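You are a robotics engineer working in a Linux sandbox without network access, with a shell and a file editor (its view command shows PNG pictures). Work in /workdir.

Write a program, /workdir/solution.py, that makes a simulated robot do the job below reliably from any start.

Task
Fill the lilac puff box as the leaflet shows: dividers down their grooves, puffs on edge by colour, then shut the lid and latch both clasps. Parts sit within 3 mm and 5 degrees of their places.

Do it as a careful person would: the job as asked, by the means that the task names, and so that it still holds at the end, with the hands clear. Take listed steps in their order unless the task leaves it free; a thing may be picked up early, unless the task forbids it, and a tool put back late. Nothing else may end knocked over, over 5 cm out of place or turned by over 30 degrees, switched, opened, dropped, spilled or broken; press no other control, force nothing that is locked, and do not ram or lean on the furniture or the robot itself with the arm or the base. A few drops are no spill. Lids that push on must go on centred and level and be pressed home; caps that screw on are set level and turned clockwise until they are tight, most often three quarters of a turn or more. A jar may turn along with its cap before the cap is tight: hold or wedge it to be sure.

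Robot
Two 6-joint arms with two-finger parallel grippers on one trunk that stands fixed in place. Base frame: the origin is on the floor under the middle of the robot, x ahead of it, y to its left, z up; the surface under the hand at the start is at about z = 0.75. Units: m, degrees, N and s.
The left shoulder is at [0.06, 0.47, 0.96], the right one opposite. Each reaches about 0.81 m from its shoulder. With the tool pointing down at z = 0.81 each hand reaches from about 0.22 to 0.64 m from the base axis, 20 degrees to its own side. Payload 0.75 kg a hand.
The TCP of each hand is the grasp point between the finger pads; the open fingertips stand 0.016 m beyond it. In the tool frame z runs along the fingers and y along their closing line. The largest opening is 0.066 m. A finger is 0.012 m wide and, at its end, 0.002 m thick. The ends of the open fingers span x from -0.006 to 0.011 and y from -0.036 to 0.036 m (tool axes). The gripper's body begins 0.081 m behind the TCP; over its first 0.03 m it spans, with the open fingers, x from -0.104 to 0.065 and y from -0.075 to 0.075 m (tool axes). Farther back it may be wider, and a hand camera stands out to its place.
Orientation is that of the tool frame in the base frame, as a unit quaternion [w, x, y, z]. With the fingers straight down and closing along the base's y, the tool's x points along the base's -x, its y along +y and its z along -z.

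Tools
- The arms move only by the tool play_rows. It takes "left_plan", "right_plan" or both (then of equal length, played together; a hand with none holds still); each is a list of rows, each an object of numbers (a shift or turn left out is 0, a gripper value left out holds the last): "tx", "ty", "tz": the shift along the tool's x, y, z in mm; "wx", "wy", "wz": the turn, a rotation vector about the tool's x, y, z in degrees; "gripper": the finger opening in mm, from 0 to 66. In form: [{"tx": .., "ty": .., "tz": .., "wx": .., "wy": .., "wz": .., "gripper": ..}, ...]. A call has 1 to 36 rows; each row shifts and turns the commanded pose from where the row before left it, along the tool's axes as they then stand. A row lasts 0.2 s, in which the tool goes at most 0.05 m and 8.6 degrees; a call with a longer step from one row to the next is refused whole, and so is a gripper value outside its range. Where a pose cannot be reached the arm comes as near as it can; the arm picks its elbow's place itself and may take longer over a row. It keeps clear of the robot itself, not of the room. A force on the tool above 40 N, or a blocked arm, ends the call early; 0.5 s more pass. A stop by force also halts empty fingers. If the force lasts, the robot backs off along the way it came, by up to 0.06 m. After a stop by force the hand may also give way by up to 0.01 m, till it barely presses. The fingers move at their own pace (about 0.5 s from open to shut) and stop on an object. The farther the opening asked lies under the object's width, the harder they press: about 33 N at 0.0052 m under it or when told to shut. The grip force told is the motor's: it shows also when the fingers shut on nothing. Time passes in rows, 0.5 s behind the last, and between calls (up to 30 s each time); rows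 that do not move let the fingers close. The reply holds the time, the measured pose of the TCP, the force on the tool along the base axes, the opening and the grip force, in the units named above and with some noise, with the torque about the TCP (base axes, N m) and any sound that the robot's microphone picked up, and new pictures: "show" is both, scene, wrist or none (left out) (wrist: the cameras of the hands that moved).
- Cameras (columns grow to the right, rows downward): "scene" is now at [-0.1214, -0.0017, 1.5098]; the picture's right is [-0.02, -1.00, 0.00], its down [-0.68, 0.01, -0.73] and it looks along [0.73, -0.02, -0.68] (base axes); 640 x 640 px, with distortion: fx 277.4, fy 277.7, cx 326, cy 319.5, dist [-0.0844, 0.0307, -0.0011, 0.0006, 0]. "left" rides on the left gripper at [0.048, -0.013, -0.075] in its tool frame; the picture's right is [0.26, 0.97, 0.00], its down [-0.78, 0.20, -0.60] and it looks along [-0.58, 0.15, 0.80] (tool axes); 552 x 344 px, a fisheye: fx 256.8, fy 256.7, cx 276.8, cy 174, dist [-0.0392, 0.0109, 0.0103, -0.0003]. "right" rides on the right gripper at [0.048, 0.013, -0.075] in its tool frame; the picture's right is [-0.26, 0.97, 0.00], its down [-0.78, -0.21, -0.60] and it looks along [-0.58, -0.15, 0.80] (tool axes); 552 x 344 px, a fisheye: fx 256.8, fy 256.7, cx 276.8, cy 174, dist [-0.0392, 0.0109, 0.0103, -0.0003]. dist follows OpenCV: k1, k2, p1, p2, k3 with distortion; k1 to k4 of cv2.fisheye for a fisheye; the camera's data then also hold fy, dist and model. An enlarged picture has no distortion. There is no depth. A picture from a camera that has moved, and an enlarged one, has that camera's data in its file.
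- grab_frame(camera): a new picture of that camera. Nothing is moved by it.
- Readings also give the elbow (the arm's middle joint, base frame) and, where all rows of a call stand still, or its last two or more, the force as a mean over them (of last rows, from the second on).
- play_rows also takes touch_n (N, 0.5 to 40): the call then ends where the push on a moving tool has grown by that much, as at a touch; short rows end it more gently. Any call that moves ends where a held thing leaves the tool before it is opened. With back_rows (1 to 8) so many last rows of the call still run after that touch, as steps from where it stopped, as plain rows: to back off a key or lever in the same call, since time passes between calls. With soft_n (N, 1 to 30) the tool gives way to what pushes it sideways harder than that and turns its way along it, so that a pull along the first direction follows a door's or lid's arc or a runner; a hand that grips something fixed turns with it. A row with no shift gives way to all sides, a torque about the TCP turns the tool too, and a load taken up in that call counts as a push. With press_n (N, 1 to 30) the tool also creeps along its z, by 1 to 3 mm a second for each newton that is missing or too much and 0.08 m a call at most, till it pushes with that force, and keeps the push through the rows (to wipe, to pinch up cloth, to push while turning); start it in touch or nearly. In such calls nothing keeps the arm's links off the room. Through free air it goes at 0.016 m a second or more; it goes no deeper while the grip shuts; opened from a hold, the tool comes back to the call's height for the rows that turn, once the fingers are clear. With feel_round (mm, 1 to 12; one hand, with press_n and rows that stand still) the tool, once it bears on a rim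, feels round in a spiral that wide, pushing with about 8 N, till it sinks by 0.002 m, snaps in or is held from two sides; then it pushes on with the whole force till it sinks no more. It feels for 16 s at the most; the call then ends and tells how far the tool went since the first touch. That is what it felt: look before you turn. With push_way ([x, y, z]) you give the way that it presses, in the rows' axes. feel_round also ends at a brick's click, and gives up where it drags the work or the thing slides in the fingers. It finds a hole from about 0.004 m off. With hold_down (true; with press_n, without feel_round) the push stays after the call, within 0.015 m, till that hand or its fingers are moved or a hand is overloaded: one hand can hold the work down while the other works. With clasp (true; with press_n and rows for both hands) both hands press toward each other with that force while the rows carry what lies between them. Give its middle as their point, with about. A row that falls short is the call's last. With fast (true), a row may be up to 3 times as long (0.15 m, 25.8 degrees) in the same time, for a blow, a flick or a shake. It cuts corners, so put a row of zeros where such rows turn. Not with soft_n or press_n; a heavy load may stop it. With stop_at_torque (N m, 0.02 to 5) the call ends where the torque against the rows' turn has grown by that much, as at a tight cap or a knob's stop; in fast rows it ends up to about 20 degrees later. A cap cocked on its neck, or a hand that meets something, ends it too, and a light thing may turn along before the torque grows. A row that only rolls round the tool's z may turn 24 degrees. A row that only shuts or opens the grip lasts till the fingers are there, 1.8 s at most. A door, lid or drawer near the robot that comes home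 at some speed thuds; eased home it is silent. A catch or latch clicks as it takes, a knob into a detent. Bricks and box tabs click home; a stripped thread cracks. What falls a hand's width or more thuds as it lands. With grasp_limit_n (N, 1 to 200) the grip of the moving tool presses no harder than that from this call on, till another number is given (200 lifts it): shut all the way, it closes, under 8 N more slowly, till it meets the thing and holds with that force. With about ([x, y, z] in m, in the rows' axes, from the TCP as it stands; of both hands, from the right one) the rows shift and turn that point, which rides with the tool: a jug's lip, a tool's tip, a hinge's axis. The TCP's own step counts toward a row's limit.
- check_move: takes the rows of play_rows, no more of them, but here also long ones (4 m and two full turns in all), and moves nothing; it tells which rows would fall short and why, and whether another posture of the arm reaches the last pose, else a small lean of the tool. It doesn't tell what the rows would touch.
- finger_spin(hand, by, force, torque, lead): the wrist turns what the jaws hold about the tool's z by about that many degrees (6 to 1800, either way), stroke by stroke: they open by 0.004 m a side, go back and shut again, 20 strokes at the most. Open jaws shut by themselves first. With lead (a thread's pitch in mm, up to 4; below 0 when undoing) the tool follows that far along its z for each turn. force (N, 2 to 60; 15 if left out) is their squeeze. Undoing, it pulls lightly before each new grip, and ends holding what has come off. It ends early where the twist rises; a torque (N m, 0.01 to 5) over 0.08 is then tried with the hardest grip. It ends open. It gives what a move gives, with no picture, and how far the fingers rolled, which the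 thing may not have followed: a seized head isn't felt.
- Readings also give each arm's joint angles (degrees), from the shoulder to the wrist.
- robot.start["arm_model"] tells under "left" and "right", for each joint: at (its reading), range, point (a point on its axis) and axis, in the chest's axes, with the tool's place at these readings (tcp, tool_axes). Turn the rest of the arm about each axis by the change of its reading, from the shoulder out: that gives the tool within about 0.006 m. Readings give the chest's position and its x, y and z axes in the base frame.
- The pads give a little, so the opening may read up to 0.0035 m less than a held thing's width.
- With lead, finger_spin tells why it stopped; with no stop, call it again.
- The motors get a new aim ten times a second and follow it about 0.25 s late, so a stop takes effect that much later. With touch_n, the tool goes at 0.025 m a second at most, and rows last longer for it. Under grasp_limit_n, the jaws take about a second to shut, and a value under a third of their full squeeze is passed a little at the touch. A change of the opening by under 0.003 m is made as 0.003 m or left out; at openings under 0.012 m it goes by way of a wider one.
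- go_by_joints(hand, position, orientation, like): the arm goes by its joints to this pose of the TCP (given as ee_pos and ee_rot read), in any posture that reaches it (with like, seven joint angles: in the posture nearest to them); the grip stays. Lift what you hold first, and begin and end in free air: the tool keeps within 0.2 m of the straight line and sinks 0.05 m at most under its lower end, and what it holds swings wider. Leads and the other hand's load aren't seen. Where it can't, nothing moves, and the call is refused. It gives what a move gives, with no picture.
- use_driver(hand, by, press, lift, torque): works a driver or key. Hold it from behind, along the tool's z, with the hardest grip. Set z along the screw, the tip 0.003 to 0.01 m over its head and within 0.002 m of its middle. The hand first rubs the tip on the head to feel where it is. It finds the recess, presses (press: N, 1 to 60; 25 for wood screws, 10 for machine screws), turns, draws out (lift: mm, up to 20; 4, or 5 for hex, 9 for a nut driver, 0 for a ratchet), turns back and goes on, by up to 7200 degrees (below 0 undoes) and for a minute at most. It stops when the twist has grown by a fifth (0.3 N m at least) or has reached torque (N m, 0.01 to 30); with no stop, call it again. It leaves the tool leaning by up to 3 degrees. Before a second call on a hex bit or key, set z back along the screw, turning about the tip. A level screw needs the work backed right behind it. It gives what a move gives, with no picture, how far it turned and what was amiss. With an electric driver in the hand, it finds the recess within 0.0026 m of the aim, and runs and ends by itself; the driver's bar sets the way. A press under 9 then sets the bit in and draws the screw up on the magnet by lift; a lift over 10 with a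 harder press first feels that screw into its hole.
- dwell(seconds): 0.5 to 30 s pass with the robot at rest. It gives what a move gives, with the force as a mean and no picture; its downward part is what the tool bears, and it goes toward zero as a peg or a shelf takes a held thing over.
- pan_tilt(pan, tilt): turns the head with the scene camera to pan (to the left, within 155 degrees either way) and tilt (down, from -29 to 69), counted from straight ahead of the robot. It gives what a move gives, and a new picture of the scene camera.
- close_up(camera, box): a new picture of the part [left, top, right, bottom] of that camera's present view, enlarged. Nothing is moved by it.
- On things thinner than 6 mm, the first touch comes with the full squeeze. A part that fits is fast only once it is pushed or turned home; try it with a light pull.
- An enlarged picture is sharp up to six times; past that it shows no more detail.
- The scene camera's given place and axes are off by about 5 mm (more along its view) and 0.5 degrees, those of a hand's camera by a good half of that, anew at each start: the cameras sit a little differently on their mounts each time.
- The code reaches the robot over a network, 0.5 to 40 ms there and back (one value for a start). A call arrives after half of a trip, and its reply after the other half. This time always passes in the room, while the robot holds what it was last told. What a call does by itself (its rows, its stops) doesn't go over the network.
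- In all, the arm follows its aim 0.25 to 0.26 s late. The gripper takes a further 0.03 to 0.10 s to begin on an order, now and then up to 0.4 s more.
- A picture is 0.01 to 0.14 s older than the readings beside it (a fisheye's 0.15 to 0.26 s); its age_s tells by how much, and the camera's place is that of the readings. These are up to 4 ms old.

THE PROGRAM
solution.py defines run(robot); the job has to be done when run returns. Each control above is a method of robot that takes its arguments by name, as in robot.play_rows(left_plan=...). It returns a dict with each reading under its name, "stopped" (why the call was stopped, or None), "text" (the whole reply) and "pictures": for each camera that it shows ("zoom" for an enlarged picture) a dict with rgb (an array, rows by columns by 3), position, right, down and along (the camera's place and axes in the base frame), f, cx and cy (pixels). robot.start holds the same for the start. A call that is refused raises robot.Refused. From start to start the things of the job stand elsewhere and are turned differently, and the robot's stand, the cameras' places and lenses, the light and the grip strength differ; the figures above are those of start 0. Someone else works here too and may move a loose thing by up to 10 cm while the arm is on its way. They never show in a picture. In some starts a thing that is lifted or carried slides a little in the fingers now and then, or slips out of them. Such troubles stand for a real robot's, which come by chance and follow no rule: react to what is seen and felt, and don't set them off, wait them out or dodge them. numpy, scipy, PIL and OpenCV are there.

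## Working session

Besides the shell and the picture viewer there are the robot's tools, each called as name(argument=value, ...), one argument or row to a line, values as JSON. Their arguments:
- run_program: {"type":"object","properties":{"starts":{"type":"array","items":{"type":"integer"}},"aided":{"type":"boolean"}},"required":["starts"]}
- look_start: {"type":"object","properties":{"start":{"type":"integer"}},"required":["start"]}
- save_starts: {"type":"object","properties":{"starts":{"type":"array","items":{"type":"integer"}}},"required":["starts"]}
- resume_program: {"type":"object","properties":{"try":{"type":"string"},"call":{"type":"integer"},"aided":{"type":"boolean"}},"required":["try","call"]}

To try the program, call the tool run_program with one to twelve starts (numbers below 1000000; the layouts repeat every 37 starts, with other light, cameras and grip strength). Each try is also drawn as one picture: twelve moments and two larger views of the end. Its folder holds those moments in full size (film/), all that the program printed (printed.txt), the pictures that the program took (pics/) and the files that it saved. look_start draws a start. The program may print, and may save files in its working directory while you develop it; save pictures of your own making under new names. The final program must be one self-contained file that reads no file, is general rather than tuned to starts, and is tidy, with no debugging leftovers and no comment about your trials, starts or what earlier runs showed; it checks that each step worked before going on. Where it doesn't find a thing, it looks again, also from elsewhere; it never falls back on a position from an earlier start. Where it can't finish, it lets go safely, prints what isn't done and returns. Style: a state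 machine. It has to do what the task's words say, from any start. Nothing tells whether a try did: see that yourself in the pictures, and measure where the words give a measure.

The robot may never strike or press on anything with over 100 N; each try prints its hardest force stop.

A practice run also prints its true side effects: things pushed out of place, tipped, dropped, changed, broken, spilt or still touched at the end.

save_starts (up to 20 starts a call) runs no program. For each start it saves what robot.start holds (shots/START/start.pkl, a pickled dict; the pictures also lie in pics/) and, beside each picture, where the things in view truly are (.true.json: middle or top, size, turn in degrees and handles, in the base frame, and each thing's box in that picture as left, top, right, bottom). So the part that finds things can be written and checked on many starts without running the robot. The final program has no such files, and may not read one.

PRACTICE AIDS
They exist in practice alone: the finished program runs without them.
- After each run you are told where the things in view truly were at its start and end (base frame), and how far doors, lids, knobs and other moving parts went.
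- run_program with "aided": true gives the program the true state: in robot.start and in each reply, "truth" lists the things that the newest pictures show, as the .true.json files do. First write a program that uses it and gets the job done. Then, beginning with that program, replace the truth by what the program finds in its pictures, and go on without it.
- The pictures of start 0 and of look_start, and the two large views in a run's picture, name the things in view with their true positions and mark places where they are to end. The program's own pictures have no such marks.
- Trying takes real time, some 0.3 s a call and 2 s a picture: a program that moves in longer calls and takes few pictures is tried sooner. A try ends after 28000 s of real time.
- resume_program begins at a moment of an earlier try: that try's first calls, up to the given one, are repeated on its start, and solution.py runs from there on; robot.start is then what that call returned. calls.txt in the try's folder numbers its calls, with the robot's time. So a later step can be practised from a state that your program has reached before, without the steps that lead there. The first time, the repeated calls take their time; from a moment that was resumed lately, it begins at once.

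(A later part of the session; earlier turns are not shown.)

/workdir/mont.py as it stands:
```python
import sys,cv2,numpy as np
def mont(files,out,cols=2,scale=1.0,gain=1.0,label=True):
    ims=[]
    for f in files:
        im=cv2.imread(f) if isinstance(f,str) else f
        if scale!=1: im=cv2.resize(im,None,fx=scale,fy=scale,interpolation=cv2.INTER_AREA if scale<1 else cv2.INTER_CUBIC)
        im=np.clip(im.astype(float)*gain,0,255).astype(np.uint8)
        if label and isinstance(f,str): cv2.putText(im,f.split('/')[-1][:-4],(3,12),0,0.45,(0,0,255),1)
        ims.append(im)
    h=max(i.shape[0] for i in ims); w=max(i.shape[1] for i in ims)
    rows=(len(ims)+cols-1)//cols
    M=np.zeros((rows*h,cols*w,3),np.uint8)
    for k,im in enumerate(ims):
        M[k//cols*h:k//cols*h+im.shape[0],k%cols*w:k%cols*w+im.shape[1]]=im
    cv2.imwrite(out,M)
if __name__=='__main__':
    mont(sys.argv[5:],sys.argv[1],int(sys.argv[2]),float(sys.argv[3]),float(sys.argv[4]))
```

```bash
cd /workdir && python stats.py 030 2>&1 | cut -c1-200; cut -c1-190 runs/030_start2/out.txt | head -50
```

```text
030_start0 Done score: n 15 worst P8 2.1 P0 1.4 D0 1.2 yaw 1 END t 843 box [390.9  43.6 750. ] [ 0.   0.  -9.3]  div [ 0.59 -0.38  0.  ] corr 1
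      seat_divider: 7    held NO s 0.35 n 37 by [0. 0. 0.] [0. 0. 0.] at [  1.6 -89.3  35.4] [ 0.3  
      seat_divider: 14 l box NO  s 0.62 n 15 moved [ 1.2 -0.2 -0. ] tip [  1.8 -44.8  45.2] [ -0.3 -12.    0.1]
      seat_divider: 21    held NO s 0.55 n 48 by [0. 0. 0.] [0. 0. 0.] at [ 0.3 -0.5 39.3] [ 0.4 -0.
      seat_divider: 28 l box NO  s 0.53 n 16 moved [ 2.5  1.  -0.4] tip [ 2.9 43.6 45.4] [ -0.3 -12.1   0.1]
      seat_divider: 28    held NO s 0.59 n 48 by [0. 0. 0.] [0. 0. 0.] at [ 2.7 43.8 35.7] [-0.1 -0.
      seat_divider: 35 l box NO  s 0.50 n 17 moved [ 1.2  1.2 -0.4] tip [ 1.9 87.6 44.2] [ -0.4 -11.7  -0. ]
      seat_divider: 35    held NO s 0.50 n 48 by [0. 0. 0.] [0. 0. 0.] at [ 2.5 87.7 35.6] [-0.2 -0.
      seat_puff: stopped stopped in row 7 (left hand): the held thing left the tool; the commanded pose is now the me
      seat_puff: Trouble: the brown puff has left the fingers
      find_stray: Trouble: DROP [-0.8 99.8 59.8] [0.1 0.2 0. ] base [394.1 148.3 809.8] [ 0.1  0.2 -5.7]
030_start1 Done score: n 15 worst P6 1.6 D4 1.3 P0 1.2 yaw 1 END t 1112 box [472.2  53.7 750. ] [0.  0.  0.2]  div [ 0.3 -0.4  0. ] corr 2
      seat_divider: 15    held NO s 0.51 n 50 by [0. 0. 0.] [0. 0. 0.] at [  1.2 -88.3  34.8] [-0.2 
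      seat_divider: 22 l box NO  s 0.44 n 18 moved [ 1.  -2.2  0.4] tip [  1.9 -45.6  44.6] [ -0.1 -20.1  -0.1]
      seat_divider: 22    held NO s 0.47 n 36 by [0. 0. 0.] [0. 0. 0.] at [  2.2 -45.4  36. ] [-0.2 
      seat_divider: 29    held NO s 0.65 n 52 by [0. 0. 0.] [0. 0. 0.] at [ 0.1 -1.  36.8] [ 0.  -0.
      seat_divider: 36    held ok s 0.69 n 57 by [ 8.8 -0.2 -4.2] [-0.2 -0.5  0. ] at [ 9.  43.3 33.
      hand_over: 118    held NO s 0.59 n 44 by [0. 0. 0.] [0. 0. 0.] at [-161.8   15.6  234.5] [-
      hand_over: 130    held NO s 0.61 n 46 by [0. 0. 0.] [0. 0. 0.] at [-157.7   11.6  229.6] [-
      drop_puff: 163    held ok s 0.79 n 60 by [0.6 0.4 4.3] [ 1.  -0.   0.1] at [  1.  -56.6  47
      shut_lid: 183 l box NO  s 0.45 n 53 moved [-0.3 -1.  -0.2] tip [119.6 157.7  60.1] [-30.9 -52.  -56.2]
030_start10 Done score: n 15 worst P1 505.6 P3 466.4 P5 437.5 ya END t 219 box [466.4  -1.9 750. ] [  0.    0.  -12.2  div None corr 0
      seat_divider: 15    held NO s 0.44 n 42 by [0. 0. 0.] [0. 0. 0.] at [  0.8 -87.6  37.1] [ 0.1 
      seat_divider: 19 l box NO  s 0.10 n 20 moved [-0.3  3.1 -0.3] tip [  0.5 -43.6 116.8] [  0.3 -40.9   0. ]
      seat_divider: 23 l box NO  s 0.35 n 52 moved [ 5.1  1.3 -1. ] tip [ -1.8 -43.   87.6] [  0.2 -39.9   0.9]
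      seat_divider: 26 l box NO  s 0.26 n 41 moved [ 3.3 -0.8  0.3] tip [ -0.3 -44.6  88. ] [  0.7 -42.2   0.1]
      seat_divider: 29 l box NO  s 0.27 n 42 moved [ 3.4 -0.1  0.4] tip [  1.6 -42.3  87.8] [  0.9 -42.8  -0.4]
      seat_divider: 29    held NO s 0.61 n 52 by [0. 0. 0.] [0. 0. 0.] at [  0.7 -42.   82.7] [-0.1 
      seat_divider: 31 l box NO  s 0.42 n 60 moved [-0.  -0.9 -0.1] tip [  3.2 -45.1  95.9] [  1.  -43.9  -0.6]
      seat_divider: Trouble: the box is not where it was
      seat_divider: 33    held ok s 0.89 n 75 by [ 2.7 -0.  -3. ] [-0.  -2.2 -0. ] at [  5.1 -42.7 1
      seat_divider: 35 l box NO  s 0.21 n 34 moved [ 3.5 -1.7  0.7] tip [  0.7 -45.1  90.7] [  0.8 -40.8  -0.1]
      seat_divider: 38 l box NO  s 0.27 n 43 moved [ 3.  -2.5  0.8] tip [  0.5 -45.1  90.1] [  1.1 -41.7  -0.4]
      seat_divider: 40 l box NO  s 0.42 n 60 moved [ 0.3 -0.2 -0.3] tip [  3.8 -42.8  92.6] [  1.8 -43.2  -1.1]
030_start13 Done score: n 15 worst P5 220.8 P9 3.1 P1 2.4 yaw 16 END t 802 box [322.9  93.2 750. ] [ 0.   0.  11.9]  div [1.05 0.3  0.  ] corr 0
      seat_divider: 7 l box NO  s 0.94 n 17 moved [ 1.4 -0.8  0.2] tip [  1.9 -88.   43.7] [ -0.2 -12.1   0.4]
      seat_divider: 7    held NO s 0.53 n 47 by [0. 0. 0.] [0. 0. 0.] at [  1.8 -87.9  35.1] [-0.2  
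      seat_divider: 14 l box NO  s 0.76 n 13 moved [-0.3  0.   0.3] tip [  0.  -45.9  44.8] [ -0.3 -11.9   0.1]
      seat_divider: 14    held NO s 0.48 n 42 by [0. 0. 0.] [0. 0. 0.] at [  0.6 -45.8  36.3] [-0.3 
      seat_divider: 21    held NO s 0.53 n 43 by [0. 0. 0.] [0. 0. 0.] at [ 0.4 -0.4 36.1] [ 0.1  0.
      seat_divider: 28 l box NO  s 0.58 n 14 moved [ 0.9 -0.2 -0.1] tip [ 0.6 42.6 44.8] [ -0.4 -12.1   0. ]
      seat_divider: 28    held NO s 0.65 n 53 by [0. 0. 0.] [0. 0. 0.] at [ 1.3 42.6 36. ] [-0.4 -0.
      seat_divider: 35    held NO s 0.57 n 58 by [0. 0. 0.] [0. 0. 0.] at [ 0.4 86.6 35.9] [0.5 0.2 
      seat_puff: stopped stopped in row 8 (right hand): the held thing left the tool; the commanded pose is now the m
      seat_puff: Trouble: the pink puff has left the fingers
      find_stray: Trouble: DROP [  52.9 -139.6  120.5] [-1.3  2.2 -5.3] base [386.4 -65.6 870.5] [-1.5  2.1  5.1]
      latch: stopped stopped in row 1 (right hand): the force on the tool passed its limit at 40 N (the readings 
030_start14 Done score: n 15 worst P8 2.2 P0 1.8 P9 1.4 yaw 1 END t 1010 box [503.7  92.2 750. ] [0.  0.  8.1]  div [-0.49 -0.02  0.  ] corr 0
      seat_divider: 17 l box NO  s 0.52 n 12 moved [ 2.4 -0.2  0.3] tip [  2.1 -44.8  46. ] [ -0.2 -16.    0.4]
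      seat_divider: 17    held NO s 0.47 n 41 by [0. 0. 0.] [0. 0. 0.] at [  2.6 -44.8  37.5] [-0.1 
      seat_divider: 24    held NO s 0.60 n 55 by [0. 0. 0.] [0. 0. 0.] at [ 0.6 -2.5 35.7] [-0.2  0.
      seat_divider: 28 l box NO  s 0.70 n 19 moved [1.2 0.9 0.2] tip [ 0.9 -0.9 41.6] [  0.  -10.9   0.2]
      seat_divider: 28    held NO s 0.62 n 49 by [0. 0. 0.] [0. 0. 0.] at [ 1.4 -1.2 35.7] [ 0.2  0.
      seat_divider: 35 l box NO  s 0.69 n 18 moved [ 1.4  0.7 -0.4] tip [ 0.6 43.2 45.5] [  0.3 -11.8   0.1]
      seat_divider: 35    held NO s 0.53 n 47 by [0. 0. 0.] [0. 0. 0.] at [ 2.1 43.5 35.8] [ 0.2 -0.
      seat_divider: 42    held NO s 0.57 n 52 by [0. 0. 0.] [0. 0. 0.] at [ 0.7 86.6 37. ] [ 0.2 -0.
030_start18 Done score: n 15 worst P9 3.3 P0 3.2 P8 2.4 yaw 1 END t 1037 box [336.1 108.3 750. ] [ 0.   0.  26.7]  div [ 0.58 -0.02  0.  ] corr 3
      seat_divider: 7 l box NO  s 0.80 n 12 moved [0.3 0.1 0.2] tip [  0.7 -43.6  42.5] [  0.2 -12.    0.2]
      seat_divider: 22 l box NO  s 0.57 n 12 moved [-0.2  1.5  0.1] tip [  0.7 -44.2  45.3] [  0.4 -11.9   0.2]
      seat_divider: 22    held NO s 0.59 n 58 by [0. 0. 0.] [0. 0. 0.] at [  1.  -43.9  36.1] [ 0.2 
      seat_divider: 29 l box NO  s 0.63 n 19 moved [ 1.6  0.5 -0.1] tip [ 1.5 -1.3 46.5] [  0.  -11.9   0.2]
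      seat_divider: 29    held NO s 0.58 n 57 by [0. 0. 0.] [0. 0. 0.] at [ 1.4 -1.1 37.3] [-0.1  0.
      seat_divider: 36 l box NO  s 0.62 n 15 moved [ 1.2  0.2 -0.1] tip [ 0.8 43.2 45. ] [ -0.  -11.9   0.3]
      seat_divider: 43 l box NO  s 0.48 n 14 moved [ 1.5  0.5 -0.3] tip [ 1.9 87.2 43.8] [ -0.1 -11.5   0.2]
      seat_divider: 43    held NO s 0.59 n 58 by [0. 0. 0.] [0. 0. 0.] at [ 2.3 87.4 34.8] [-0.2  0.
030_start2 Done score: n 15 worst P1 533.2 P3 455.0 P5 453.3 ya END t 168 box [415.7  70.8 750. ] [ 0.   0.  -5.9]  div None corr 0
      seat_divider: 10    held NO s 0.57 n 41 by [0. 0. 0.] [0. 0. 0.] at [  0.6 -89.9  36.7] [ 0.2 
      seat_divider: 14    held NO s 0.46 n 43 by [0. 0. 0.] [0. 0. 0.] at [  0.2 -90.4  35.2] [ 0.2 
      seat_divider: 18 l box NO  s 1.00 n 18 moved [-1.   2.7  0.1] tip [  1.6 -85.9  36.7] [ -0.2 -11.8   0.3]
      seat_divider: 18    held ok s 0.91 n 58 by [-5.7 -0.   1.6] [-0.  -6.3 -0. ] at [ -5.8 -86.9  
      seat_divider: 21    held NO s 0.61 n 41 by [0. 0. 0.] [0. 0. 0.] at [ -2.  -86.4  83. ] [-0.5 
      seat_divider: 22    held ok s 0.85 n 58 by [-6.8 -1.4  0.9] [0.4 4.4 2.1] at [ -1.  -91.1 113.
      seat_divider: 23    held ok s 0.68 n 47 by [-3.1  0.1  4.7] [0.2 2.1 0. ] at [ -0.9 -88.5  95.
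      seat_divider: 24    held NO s 0.49 n 34 by [0. 0. 0.] [0. 0. 0.] at [ -0.8 -84.5  89.2] [-2.9 
      seat_divider: 25    held NO s 0.66 n 44 by [0. 0. 0.] [0. 0. 0.] at [  3.3 -92.1 111.1] [ 1.4 
      seat_divider: 29    held NO s 0.50 n 22 by [0. 0. 0.] [0. 0. 0.] at [  0.6 -87.7  92.2] [ 0.2 
      seat_divider: 30 l box NO  s 0.08 n 5 moved [-0.2 -1.5 -0. ] tip [ 25.5 -86.6  72. ] [ -2.  -21.   -2.6]
      seat_divider: 30    held NO s 0.34 n 21 by [0. 0. 0.] [0. 0. 0.] at [  1.4 -89.2  81.6] [-0.6 
030_start26 Done score: n 15 worst P0 2.6 P1 2.5 P3 2.4 yaw 1 END t 781 box [356.7 -21.8 750. ] [ 0.   0.  16.4]  div [0.05 0.18 0.  ] corr 0
      seat_divider: 7    held NO s 0.60 n 49 by [0. 0. 0.] [0. 0. 0.] at [ 0.9  0.  37.6] [-0.2 -0.5
      seat_divider: 15    held NO s 0.52 n 47 by [0. 0. 0.] [0. 0. 0.] at [  0.7 -87.8  35.1] [-0.  
      seat_divider: 22    held NO s 0.55 n 46 by [0. 0. 0.] [0. 0. 0.] at [ 0.7  0.1 35.7] [-0.2 -0.
      seat_divider: 29    held ok s 0.70 n 62 by [ 8.2  0.2 -3.1] [ 0.3 -0.9 -0. ] at [  8.4 -43.6  
      seat_divider: 36    held NO s 0.57 n 47 by [0. 0. 0.] [0. 0. 0.] at [ 0.7 -0.4 37.6] [ 0.1 -0.
      seat_divider: 43    held NO s 0.49 n 42 by [0. 0. 0.] [0. 0. 0.] at [ 0.8 42.4 38.2] [-0.7 -0.
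      seat_divider: 50    held NO s 0.53 n 52 by [0. 0. 0.] [0. 0. 0.] at [ 0.4 86.7 36.6] [-0.3  0.
030_start27 Done score: n 15 worst P1 578.9 P5 472.2 P3 452.0 ya END t 233 box [495.1  64.5 750. ] [ 0.   0.  23.1]  div None corr 0
      seat_divider: 19 l box NO  s 0.13 n 23 moved [ 0.9  4.6 -0.4] tip [ -3.6  -0.7 118. ] [  0.1 -21.   -0.5]
      seat_divider: 26    held NO s 0.63 n 42 by [0. 0. 0.] [0. 0. 0.] at [-3.1 -1.9 84.9] [-1.  -3.
      seat_divider: 28    held ok s 0.62 n 42 by [-0.2  0.   3.9] [ 0.  -0.1 -0. ] at [ 0.8 -0.4 95.
      seat_divider: 29    held NO s 0.49 n 29 by [0. 0. 0.] [0. 0. 0.] at [-7.2 -0.3 81.9] [-0.5 -2.
      seat_divider: Trouble: the left arm cannot reach [0.5  0.07 0.88]
      seat_divider: 32    held NO s 0.63 n 41 by [0. 0. 0.] [0. 0. 0.] at [ 2.2 -0.7 94.7] [-0.3 -5.
      seat_divider: 34    held ok s 0.86 n 75 by [-9.1 -0.9  0.3] [-0.1  6.2  2. ] at [ -2.8   0.1 1
      seat_divider: 35    held ok s 0.81 n 59 by [-3.9 -0.   0. ] [0.  2.6 0.2] at [-2.3 -1.8 93.4] 
      seat_divider: 36 l box NO  s 0.18 n 12 moved [ 2.3 -0.1  0. ] tip [10.5  0.3 75. ] [  0.4 -11.2  -1.7]
      seat_divider: 36    held NO s 0.63 n 42 by [0. 0. 0.] [0. 0. 0.] at [-2.4 -1.4 78.7] [-0.5 -3.
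      seat_divider: 37    held NO s 0.46 n 29 by [0. 0. 0.] [0. 0. 0.] at [  1.8   1.  113.6] [-0.  
      seat_divider: 39 l box NO  s 0.18 n 12 moved [ 2.9 -1.   0.1] tip [11.5  0.2 71. ] [ -1.1 -13.3  -3.1]
030_start35 Done score: n 15 worst P0 4.9 P1 4.3 P2 3.9 yaw 1 END t 1057 box [453.7 -75.5 750. ] [ 0.   0.  -4.5]  div [-0.04 -0.62  0.  ] corr 3
      seat_divider: 7 l box NO  s 0.68 n 17 moved [ 0.3 -0.1 -0.1] tip [ 1.5 43.3 46.2] [ -0.4 -12.1   0. ]
      seat_divider: 7    held NO s 0.54 n 45 by [0. 0. 0.] [0. 0. 0.] at [ 1.3 43.4 36.8] [-0.2 -0.2
      seat_divider: 15 r box NO  s 0.83 n 15 moved [1.3 0.3 0.1] tip [  3.5 -88.4  44.9] [  0.4 -15.4  -0.2]
      seat_divider: 15    held NO s 0.53 n 50 by [0. 0. 0.] [0. 0. 0.] at [  2.6 -88.   35.2] [ 0.2 
      seat_divider: 22 l box NO  s 0.75 n 18 moved [ 1.  -0.3 -0. ] tip [ 2.2 43.1 45.4] [ -0.1 -11.7   0.3]
      seat_divider: 22    held NO s 0.56 n 50 by [0. 0. 0.] [0. 0. 0.] at [ 2.2 43.3 36. ] [-0.   0.
      seat_divider: 29    held NO s 0.48 n 42 by [0. 0. 0.] [0. 0. 0.] at [  0.1 -44.   38.1] [ 0.5 
      seat_divider: 36    held NO s 0.45 n 35 by [0. 0. 0.] [0. 0. 0.] at [ 1.3 -0.4 34.7] [ 0.   0.
      seat_divider: 43 l box NO  s 0.63 n 17 moved [ 0.1  0.1 -0.1] tip [ 0.  43.3 43.7] [ -0.  -12.3   0. ]
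      seat_divider: 43    held NO s 0.60 n 49 by [0. 0. 0.] [0. 0. 0.] at [ 1.  43.6 34.3] [ 0.1 -0.
      seat_divider: 50    held NO s 0.61 n 54 by [0. 0. 0.] [0. 0. 0.] at [ 0.9 86.9 37. ] [ 0.1 -0.
      latch: Giving up: latching clasp 0 has failed 5 times
030_start5 Done score: n 15 worst P9 2.1 P2 1.9 P1 1.7 yaw 1 END t 1016 box [473.2 118.7 750. ] [ 0.   0.  10.3]  div [ 0.49 -0.3   0.  ] corr 1
      seat_divider: 7 l box NO  s 0.76 n 19 moved [-1.   2.7  0.1] tip [  2.9 -87.1  43.7] [ -0.2 -19.9   0.4]
      seat_divider: 7    held NO s 0.45 n 49 by [0. 0. 0.] [0. 0. 0.] at [  2.  -87.   34.7] [-0.1 -
      seat_divider: 14 l box NO  s 0.89 n 16 moved [-0.3 -0.   0.3] tip [ -1.3 -45.8  44.7] [ -0.3 -12.   -0.1]
      seat_divider: 14    held NO s 0.58 n 57 by [0. 0. 0.] [0. 0. 0.] at [  0.8 -45.6  35. ] [-0.2 
      seat_divider: 21    held NO s 0.56 n 52 by [0. 0. 0.] [0. 0. 0.] at [ 0.2 -1.4 34.8] [-0.1  0.
      seat_divider: 28 l box NO  s 0.73 n 19 moved [-0.2  0.1  0. ] tip [ 1.  42.  45.6] [ -0.2 -12.    0.2]
      seat_divider: 28    held NO s 0.59 n 60 by [0. 0. 0.] [0. 0. 0.] at [ 1.  42.2 35.3] [-0.2 -0.
      seat_divider: 35 l box NO  s 0.71 n 17 moved [ 0.1  0.7 -0.2] tip [ 1.9 87.2 45.4] [ -0.  -11.7  -0.1]
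      shut_lid: 166 l box NO  s 0.21 n 24 moved [ 0.6 -7.9 -1.1] tip [ 31.4  89.7 124.7] [ 0.2 -3.8 -0.3]
030_start8 Done score: n 15 worst P1 520.9 D4 449.2 P3 446.9 ya END t 208 box [385.7  69.1 750. ] [ 0.   0.  13.1]  div None corr 0
      seat_divider: 7 l box NO  s 0.94 n 15 moved [ 0.4 -0.7  0.2] tip [  1.2 -45.   45.2] [ -0.5 -12.    0.3]
      seat_divider: 7    held NO s 0.53 n 52 by [0. 0. 0.] [0. 0. 0.] at [  1.6 -45.   34.8] [-0.5 -
      seat_divider: 24 r box NO  s 0.39 n 25 moved [ 0.4 -3.4  2. ] tip [  2.6 -88.8  88.8] [ 0.8 -9.6  0.5]
      seat_divider: 27 r box NO  s 0.41 n 20 moved [ 0.5 -3.   1.9] tip [  4.9 -88.5  86. ] [ 0.8 -2.4 -0.3]
      seat_divider: 27    held NO s 0.60 n 42 by [0. 0. 0.] [0. 0. 0.] at [ -0.1 -86.9  81.1] [ 0.5 
      seat_divider: 29    held ok s 0.71 n 47 by [-4.1 -0.1 -2.9] [-0.1  8.3 -0. ] at [ -2.1 -88.4  
      seat_divider: 30    held ok s 0.65 n 41 by [ 1.2 -0.   4.5] [-0.  -0.9 -0. ] at [ -5.6 -86.4  
      seat_divider: 31 r box NO  s 0.48 n 11 moved [-0.3  3.4  0.2] tip [  7.6 -83.4  55.3] [-0.3 -9.   2.4]
      seat_divider: 31    held NO s 0.33 n 21 by [0. 0. 0.] [0. 0. 0.] at [  3.3 -81.9  53.6] [ 0.9 
      seat_divider: 33    held NO s 0.50 n 34 by [0. 0. 0.] [0. 0. 0.] at [  2.4 -91.5  86.7] [-0.8 
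      seat_divider: 34 r box NO  s 0.47 n 18 moved [0.7 0.8 0. ] tip [ -2.  -90.3  69.8] [-1.2 -9.3  1.7]
      seat_divider: 34    held NO s 0.58 n 34 by [0. 0. 0.] [0. 0. 0.] at [ -4.7 -88.9  70. ] [-0.1 
seated 52 nan 0 [0.27 1.54 2.26]
handover 43 at [-0.71  0.35  5.89] [0.57 0.71 1.75] release [ 0.7  -0.39] [0.63 0.49] final [-0.02 -0.04] [0.96 0.7 ] >2: 4
direct 51 at [-0.03 -0.56  7.36] [0.56 0.41 1.26] release [-0.02  0.26] [0.6  0.52] final [-0.05 -0.3 ] [0.78 0.74] >2: 2
corr 10 at [-0.24  0.13  6.89] [0.86 0.9  1.6 ] release [0.53 0.12] [0.64 0.49] final [0.29 0.25] [0.79 1.1 ] >2: 2
left 0 21 true-meas [-0.84  0.26] [0.84 0.36] true [-1.04  0.21] [1.27 0.78]
left 1 21 true-meas [-0.72  0.22] [0.8  0.47] true [-0.68 -0.01] [1.13 0.83]
right 0 19 true-meas [-1.01 -0.29] [0.97 0.78] true [-0.84 -0.58] [1.15 0.86]
right 1 18 true-meas [-0.98 -0.37] [0.85 0.71] true [-0.85 -0.37] [1.22 1.01]
STATE begin call 0 t 0 goal None
STATE survey call 0 t 0 goal None
  survey tray [ 350.7 -221.6  750. ] [ 0.   0.  -7.8]
  survey box [416.7  62.7 750. ] [ 0.   0.  -4.1]
  survey rack [485.2 343.2 750. ] [ 0.   0.  10.6]
STATE fetch_divider call 4 t 9 goal None
  0 l box ok {'wide': True} s 0.97 n 167 moved [-2.7  7.  -0.9] tip [  0.9  -5.6 213.7] [  1.5 -11.3   1.3]
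  1 l rack ok {'wide': True} s 1.00 n 174 moved [-5.6  7.6 -0.6] tip [  6.8  -6.  220.7] [-0.1 -9.9  0.9]
  2 l rack ok  s 0.89 n 117 moved [ 3.3  0.6 -0.1] tip [ -1.  -76.  123.2] [  0.2 -12.   -0. ]
  3 l rack ok  s 0.82 n 64 moved [-1.2 -0.1  0. ] tip [  0.7 -76.   75. ] [ -0.1 -11.9  -0.2]
STATE seat_divider call 15 t 28 goal 4
  4 l box ok  s 0.81 n 109 moved [ 1.9 -0.8  0. ] tip [ -0.1 -87.6 119.5] [  0.  -17.   -0.2]
  4    held ok s 1.00 n 89 by [0.5 0.1 0. ] [-0.1  0.2 -0.4] at [  0.6 -87.5 110.7] [-0.  -5.2 -0.6]
  5 l box ok  s 0.89 n 83 moved [ 2.1  0.4 -0.1] tip [  3.2 -86.2 102.2] [  0.2 -17.5   0.7]
  5    held ok s 1.00 n 90 by [-0.   0.   0.1] [ 0.  0. -0.] at [  4.  -86.1  93.6] [ 0.1 -5.6  0.3]
  6 l box ok  s 0.90 n 61 moved [ 0.6  3.1 -0.3] tip [ -0.7 -91.8  88.9] [  0.3 -15.4   0.7]
  6    held ok s 0.89 n 81 by [-1.   0.   0.5] [ 0.   2.7 -0. ] at [ -1.3 -91.6  80.7] [ 0.2 -0.8  0.4]
    ends [-45.92 -91.8   53.1   44.07 -91.24  54.4 ]
STATE seat_divider call 27 t 46 goal 4
  7 l box ok  s 0.91 n 127 moved [ 0.2 -3.1  0.2] tip [  3.1 -86.4 117. ] [ -0.3 -19.1   0.5]
  7    held ok s 0.99 n 86 by [ 0.4 -0.3 -0. ] [ 0.2 -1.  -0.2] at [  2.9 -86.7 110.8] [-0.1 -5.5 -0.1]
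  8 l box ok  s 0.97 n 90 moved [ 0.7  0.4 -0. ] tip [  2.2 -86.6  99.9] [  0.1 -18.6   0.6]
  8    held ok s 0.98 n 87 by [-0.   0.   0.2] [ 0. -0.  0.] at [  2.  -86.9  93.8] [ 0.3 -5.1  0.1]
  9 l box ok  s 0.98 n 46 moved [-1.8  3.1 -0.7] tip [ -0.4 -89.   77.5] [  0.6 -16.3   1.2]
  9    held ok s 0.90 n 79 by [-0.2 -0.   0.2] [-0.   0.2  0. ] at [ -1.1 -89.3  71.6] [ 0.7 -2.5  0.7]
    ends [-44.9  -89.46  42.59  45.01 -88.41  46.6 ]
  10 l box ok  s 1.00 n 22 moved [-1.7  1.8  0.1] tip [  1.7 -89.6  42.6] [ -0.1 -13.4   0. ]
  10    held NO s 0.57 n 41 by [0. 0. 0.] [0. 0. 0.] at [  0.6 -89.9  36.7] [ 0.2  0.3 -0.5]
    ends [-44.51 -89.42   9.96  45.48 -90.28   9.46]
STATE seat_divider call 37 t 61 goal 4
  11 l box ok  s 0.90 n 121 moved [ 1.8 -5.8  0.3] tip [  1.1 -84.8 116.8] [ -0.9 -18.7   0.8]
  11    held ok s 1.00 n 87 by [ 0.1 -0.2 -0. ] [ 0.2 -0.6 -0. ] at [  0.3 -85.6 112.8] [-0.6 -5.6  0.2]
  12 l box ok  s 0.94 n 82 moved [ 1.1  0.9 -0.2] tip [  2.5 -87.1  97.4] [ -0.3 -18.4   0.7]
  12    held ok s 0.98 n 85 by [-0.   0.   0.1] [ 0. -0.  0.] at [  1.6 -87.8  93.6] [ 0.  -5.3  0. ]
  13 l box ok  s 0.98 n 46 moved [-2.1  3.6 -0.6] tip [  0.1 -89.   77.9] [  0.4 -15.9   1.1]
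  13    held ok s 0.91 n 79 by [-0.1 -0.   0.1] [-0.   0.1  0. ] at [ -1.1 -89.6  74.2] [ 0.7 -2.7  0.5]
    ends [-44.8  -89.69  45.15  45.09 -88.91  49.35]
  14 l box ok  s 1.00 n 21 moved [-0.4  1.7  0.1] tip [  1.6 -89.7  38.8] [ -0.2 -12.8   0.2]
  14    held NO s 0.46 n 43 by [0. 0. 0.] [0. 0. 0.] at [  0.2 -90.4  35.2] [ 0.2  0.4 -0.4]
    ends [-44.99 -89.97   8.5   45.01 -90.56   7.83]
STATE seat_divider call 46 t 75 goal 4
  15 l box ok  s 0.89 n 117 moved [ 1.1 -5.5  0.4] tip [  3.3 -83.2 115.8] [ -1.2 -17.8   0.8]
  15    held ok s 0.99 n 85 by [ 0.1 -0.1 -0. ] [ 0.2 -1.1 -0. ] at [  1.9 -84.3 114. ] [-0.6 -5.6  0.1]
  16 l box ok  s 0.89 n 78 moved [ 0.2  0.2 -0.1] tip [  5.3 -86.8  96.8] [ -0.7 -17.4   1. ]
  16    held ok s 0.98 n 85 by [-0.   0.   0.1] [ 0. -0. -0.] at [  3.9 -87.8  95.2] [-0.1 -5.2  0.3]
  17 l box ok  s 0.97 n 39 moved [-2.6  1.3 -0.2] tip [ -0.3 -88.2  73.1] [ -0.6 -14.5   0.9]
  17    held ok s 0.86 n 74 by [-0.1 -0.   0.3] [-0. -0.  0.] at [ -1.9 -89.3  71.8] [-0.1 -2.3  0.3]
    ends [-45.76 -89.54  43.    44.16 -89.1   46.67]
  18 l box NO  s 1.00 n 18 moved [-1.   2.7  0.1] tip [  1.6 -85.9  36.7] [ -0.2 -11.8   0.3]
  18    held ok s 0.91 n 58 by [-5.7 -0.   1.6] [-0.  -6.3 -0. ] at [ -5.8 -86.9  37.1] [ 0.3 -6.  -0.4]
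```

```bash
cd /workdir && for s in 8 10 27; do echo == $s; awk '/STATE seat_divider/{n++} {print}' runs/030_start$s/out.txt | sed -n '9,44p' | grep -v "^STATE fetch\|survey" | cut -c1-150 | tail -27; done; python mont.py v/a.jpg 3 0.8 1 runs/030_start2/d00{4,5,6,9}.jpg runs/030_start2/d010.jpg runs/030_start2/d011.jpg
```

```text
== 8
  6    held ok s 0.89 n 80 by [-0.1 -0.   0.3] [-0. -0.  0.] at [ -0.2 -44.2  71.4] [ 0.1 -2.7  0.3]
    ends [-43.83 -44.45  42.28  46.06 -43.93  46.56]
  7 l box NO  s 0.94 n 15 moved [ 0.4 -0.7  0.2] tip [  1.2 -45.   45.2] [ -0.5 -12.    0.3]
  7    held NO s 0.53 n 52 by [0. 0. 0.] [0. 0. 0.] at [  1.6 -45.   34.8] [-0.5 -0.  -0.1]
    ends [-43.39 -45.18   7.79  46.61 -45.34   7.8 ]
STATE check_divider call 28 t 47 goal 3
  8 l box ok  s 0.79 n 64 moved [-0.2 -0.4  0.3] tip [ 0.  14.7 85.4] [ -0.2 -11.6   0.2]
    seated 3 0.0014865930120984555
  9 r box ok {'wide': True} s 0.97 n 169 moved [ 0.7 -0.5  0.5] tip [-41.3 -39.8 216.8] [ -0.1 -10.4  -0.9]
  10 r box ok  s 0.82 n 117 moved [0.  1.1 0.1] tip [  2.7 -43.5 119.2] [  0.  -12.2  -0.4]
  11 r box ok  s 0.78 n 53 moved [-0.5  0.3 -0.1] tip [  2.4 -44.8  74.3] [  0.5 -12.1  -0.1]
STATE seat_divider call 46 t 75 goal 4
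  12 r box ok  s 0.92 n 110 moved [ 1.9 -0.6  0.3] tip [  3.1 -87.5 121.8] [  0.2 -17.5  -0. ]
  12    held ok s 0.74 n 68 by [-0.1  0.2 -0. ] [ 0.3 -0.3  0.1] at [  3.8 -87.3 110.9] [ 0.5 -5.7  0.1]
  13 r box ok  s 0.94 n 80 moved [0.  0.8 0.1] tip [  0.8 -89.2 105.4] [ -0.2 -17.1  -0.2]
  13    held ok s 0.66 n 61 by [ 0.1 -0.  -0.6] [-0.  -0.1  0. ] at [  1.6 -89.   94.1] [ 0.2 -5.4 -0.1]
  14 r box ok  s 0.92 n 58 moved [-3.8  0.8 -0.8] tip [ -0.4 -88.3  84.3] [ -0.  -14.2   0.9]
  14    held ok s 0.73 n 68 by [ 0.1 -0.  -0.4] [-0.   0.1 -0. ] at [ -0.1 -88.2  72.5] [ 0.2 -2.3  1. ]
    ends [-43.96 -88.87  43.73  45.95 -87.24  47.37]
  15 r box ok  s 0.95 n 21 moved [ 0.2  1.1 -0. ] tip [  0.9 -88.3  49.2] [ -0.2 -11.6   0. ]
  15    held ok s 0.81 n 51 by [0.6 0.  3.4] [-0.  -6.2  0.1] at [  1.3 -88.2  40.8] [ 0.1 -5.9  0.3]
    ends [-40.68 -88.3    9.3   48.84 -87.9   18.56]
STATE seat_divider call 58 t 92 goal 4
  16 r box ok  s 0.97 n 102 moved [ 2.  -1.6  0.1] tip [ -0.6 -88.4 118.1] [ -0.5 -10.9   0.3]
  16    held ok s 0.69 n 43 by [-1.1  0.9  0.1] [-0.4  1.3  0.5] at [ -1.6 -87.1 111.6] [-0.6 -4.   0.9]
  17 r box ok  s 0.95 n 70 moved [-1.2  0.3 -0. ] tip [  3.4 -89.2 102.1] [  0.2 -11.9  -0.9]
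  17    held ok s 0.68 n 63 by [-1.  -0.  -2.5] [-0.   4.6 -0. ] at [  1.6 -87.8  93.1] [ 0.1 -0.3 -0.2]
== 10
  6 l box ok  s 0.50 n 65 moved [-2.   0.2 -0. ] tip [ -1.  -43.6  82.3] [ -0.5 -34.4   0.5]
  6    held ok s 0.89 n 77 by [-0.2 -0.   0. ] [-0.   0.1 -0. ] at [ -1.8 -43.7  73.6] [-0.4 -2.4  0.3]
    ends [-45.6  -44.11  44.71  44.32 -43.67  48.47]
  7 l box ok  s 0.51 n 30 moved [ 1.  -2.2  0.5] tip [  1.1 -44.2  44.8] [ -0.6 -31.6  -0.2]
  7    held ok s 0.64 n 56 by [ 0.2  0.  -0.2] [ 0.  -0.1  0. ] at [  0.1 -44.2  35.9] [-0.4  0.3 -0.5]
    ends [-45.02 -43.98   9.13  44.98 -44.78   8.64]
STATE check_divider call 29 t 48 goal 3
  8 l box ok  s 0.63 n 111 moved [-0.8  2.9 -0.3] tip [ 3.4 16.9 87.8] [  0.5 -31.6  -0.4]
    seated 3 0.0010937381281123926
  9 r box ok {'wide': True} s 0.97 n 175 moved [-14.9 -18.8  -0.2] tip [-35.5 -61.3 221.7] [ -1.3 -10.    1.9]
  10 r box ok  s 0.87 n 156 moved [0.6 0.1 0.1] tip [  1.5 -43.9 116.5] [ -0.1 -20.1  -0.2]
  11 r box ok  s 0.75 n 88 moved [-0.7 -0.4 -0. ] tip [  1.2 -43.7  72.4] [ -0.  -20.   -0.5]
STATE seat_divider call 44 t 72 goal 4
  12 r box ok  s 0.92 n 134 moved [ 1.   0.4 -0. ] tip [  1.6 -88.5 119.2] [ -0.2 -25.    0. ]
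  12    held ok s 0.97 n 88 by [0.4 0.4 0. ] [-0.2 -1.2  0.4] at [  2.  -88.1 110.4] [-0.4 -6.1  0.4]
  13 r box ok  s 0.95 n 104 moved [-0.  -0.5  0.3] tip [  3.3 -87.5 103.3] [  0.2 -24.4  -0.6]
  13    held ok s 0.92 n 86 by [ 0.1 -0.  -0.4] [-0. -0.  0.] at [  3.7 -87.   94.1] [ 0.1 -5.5 -0.1]
  14 r box ok  s 0.87 n 83 moved [-3.4  0.4 -0.7] tip [  0.1 -88.6  81.1] [  0.5 -21.5   0.2]
  14    held ok s 0.82 n 76 by [-0.   0.  -0.3] [ 0.   0.3 -0. ] at [  0.  -88.1  71.7] [ 0.3 -2.3  0.8]
    ends [-43.87 -88.56  42.96  46.05 -87.39  46.52]
  15 r box ok  s 0.79 n 46 moved [1.  0.9 0. ] tip [  1.3 -88.   46.4] [  0.2 -19.3  -0.4]
  15    held NO s 0.44 n 42 by [0. 0. 0.] [0. 0. 0.] at [  0.8 -87.6  37.1] [ 0.1 -0.1  0.1]
    ends [-44.15 -87.63  10.01  45.85 -87.42  10.1 ]
STATE check_divider call 55 t 87 goal 4
  16 r box ok  s 0.76 n 62 moved [ 0.1 -2.4  0.2] tip [   2.1 -146.4   86.5] [  0.2 -19.3  -0.6]
    seated 4 0.00012969811050662916
  17 l rack ok  s 0.64 n 61 moved [-1.5  0.3 -0.1] tip [  0.5 -42.3 124. ] [ -0.3 -36.    0.1]
== 27
  6 l box ok  s 0.69 n 70 moved [-1.   0.4 -0. ] tip [-1.7 -0.3 82.7] [ -0.  -22.4   0.8]
  6    held ok s 0.86 n 87 by [-0.8 -0.   0. ] [-0.   0.9  0. ] at [-1.2 -0.1 73. ] [-0.  -2.1  0.4]
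    ends [-45.2   -0.43  44.35  44.74   0.24  47.6 ]
  7 l box ok  s 0.63 n 27 moved [-0.1  0.4  0. ] tip [ 1.  -0.4 45. ] [  0.1 -20.6  -0.1]
  7    held ok s 0.64 n 64 by [0.9 0.  0.1] [ 0.  -1.3  0. ] at [ 2.  -0.1 35.4] [ 0.2 -1.5 -0.4]
    ends [-42.23   0.28   7.2   47.74  -0.36   9.57]
STATE check_divider call 31 t 50 goal 2
  8 l box ok  s 0.87 n 93 moved [ 0.4 -0.8  0.2] tip [ 3.1 62.  89.2] [  0.  -20.6   0.6]
    seated 2 0.0017684889840029073
  9 r box ok {'wide': True} s 0.94 n 120 moved [-30.2  -5.2   0. ] tip [-86.6 -52.9 218.2] [-2.  -7.6 -0.3]
  10 r box ok  s 0.79 n 157 moved [ 1.9 -0.9 -0.4] tip [  0.2   2.8 121.7] [  0.6 -35.9  -0.4]
  11 r box ok  s 0.58 n 90 moved [ 0.7 -1.   0.3] tip [ 0.6  0.1 71.2] [  0.  -36.5  -0.2]
STATE seat_divider call 49 t 78 goal 4
  12 r box ok  s 0.82 n 109 moved [-0.6  2.9 -0.4] tip [  7.7 -92.9 121.9] [  0.3 -41.3  -0.2]
  12    held ok s 0.90 n 79 by [ 1.7 -0.2 -0.1] [0.8 0.9 0.3] at [  8.5 -93.1 109.6] [ 1.1 -4.   0.2]
  13 r box ok  s 0.68 n 77 moved [ 0.1  1.6 -0. ] tip [  1.9 -87.2 106.7] [ -0.6 -42.6   0.3]
  13    held ok s 0.82 n 73 by [ 0. -0.  0.] [0.  0.2 0. ] at [  3.  -87.6  94.5] [ 0.2 -5.2  0.4]
  14 r box ok  s 0.56 n 66 moved [-3.3 -0.5 -0.8] tip [ -0.3 -88.   85.3] [ -0.3 -40.2   1.2]
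  14    held ok s 0.75 n 68 by [ 0.5 -0.  -1.4] [-0.   0.1 -0. ] at [  0.9 -88.3  71.6] [ 0.2 -2.7  1.3]
    ends [-42.77 -89.23  42.56  47.11 -87.23  46.77]
  15 r box ok  s 0.61 n 42 moved [-1.  -0.5 -0. ] tip [  1.5 -87.8  51.5] [ -1.4 -37.4   0.3]
  15    held ok s 0.61 n 57 by [-0.6 -0.  -0.5] [-0.  -2.8 -0. ] at [  1.4 -88.3  37.4] [-0.6 -2.7  0.1]
    ends [-42.29 -88.68   8.32  47.61 -88.5   12.52]
STATE check_divider call 60 t 93 goal 4
  16 r box ok  s 0.48 n 44 moved [-0.6 -3.6  0.8] tip [   1.2 -146.4   83.6] [ -2.7 -37.6   0.3]
    seated 4 0.00015637806126043985
  17 l rack ok  s 0.89 n 134 moved [0.3 0.3 0.1] tip [ -4.4 -38.6 123.1] [ -0.3 -15.6   0.1]
```

View /workdir/v/a.jpg

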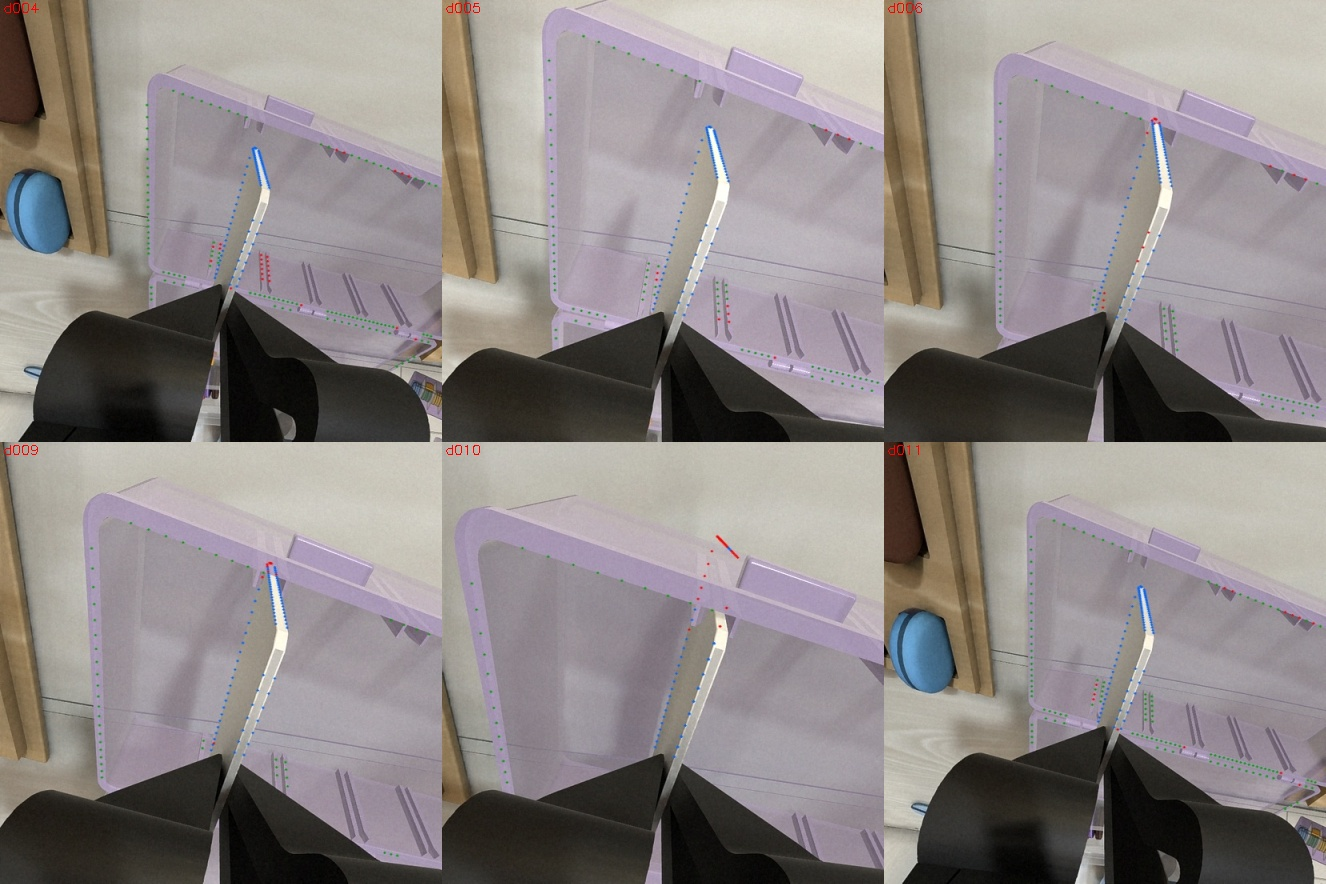

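```bash
cd /workdir && python mont.py v/a.jpg 2 1.4 1 runs/030_start2/d005.jpg runs/030_start2/d008.jpg; diff <(sed -n '/def seat_divider/,/def check_div/p' old/src_027/job.py | head -50) /dev/null | head -48; grep -h -c "STATE seat_divider" runs/027*/out.txt runs/030*/out.txt | xargs
```

```text
1,30d0
<     def seat_divider(self):
<         """The near corner dips in first and draws the box along, so that the far one clears the far rim."""
<         arm, box, k = self.arm, self.box, self.goal
< 
<         def corner_at(x, z, dip=0):
<             corner = box.pose @ shift(x, GROOVES[k], z) @ turn('y', -dip)
<             return corner @ shift(Divider.half[0], 0, Divider.half[2]) @ inv(arm.held)
< 
<         def sunk_to(z):
<             self.look(arm, box, 0.7, needed=False)
<             ends = apply(inv(box.pose) @ arm.tool @ arm.held, corners_of((-0.045, 0.045), (0,), (-Divider.half[2],)))
<             print('    ends', ends.ravel() * 1000)
<             return np.abs(ends[:, 1] - GROOVES[k]).max() < 0.0022 and ends[:, 2].max() < z
< 
<         self.make_room(arm)
<         self.approach(arm, box, lambda: corner_at(-0.042, 0.082, 5))
<         arm.glide(corner_at(-0.0422, 0.063, 5))
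<         self.look(arm, box, 0.7)
<         arm.settle(corner_at(-0.0422, 0.063, 5), 0.0009)
<         arm.glide(corner_at(-0.0485, 0.0505, 5), corner_at(-0.0493, 0.045, 2.5), step=0.003)
<         if sunk_to(0.053):
<             arm.glide(corner_at(-0.046, 0.035), corner_at(-0.0435, 0.009), step=0.008)
<             if sunk_to(0.014):
<                 arm.release(0.012)
<                 return self.check_divider
<         arm.rise(CRUISE)
<         self.spend('divider', k, limit=5)
<         return self.seat_divider
< 
<     def check_divider(self):
5 9 7 8 0 6 0 9 8 6 9 6 5 6 10 5 7 6 9 7 10 7 5 10
```

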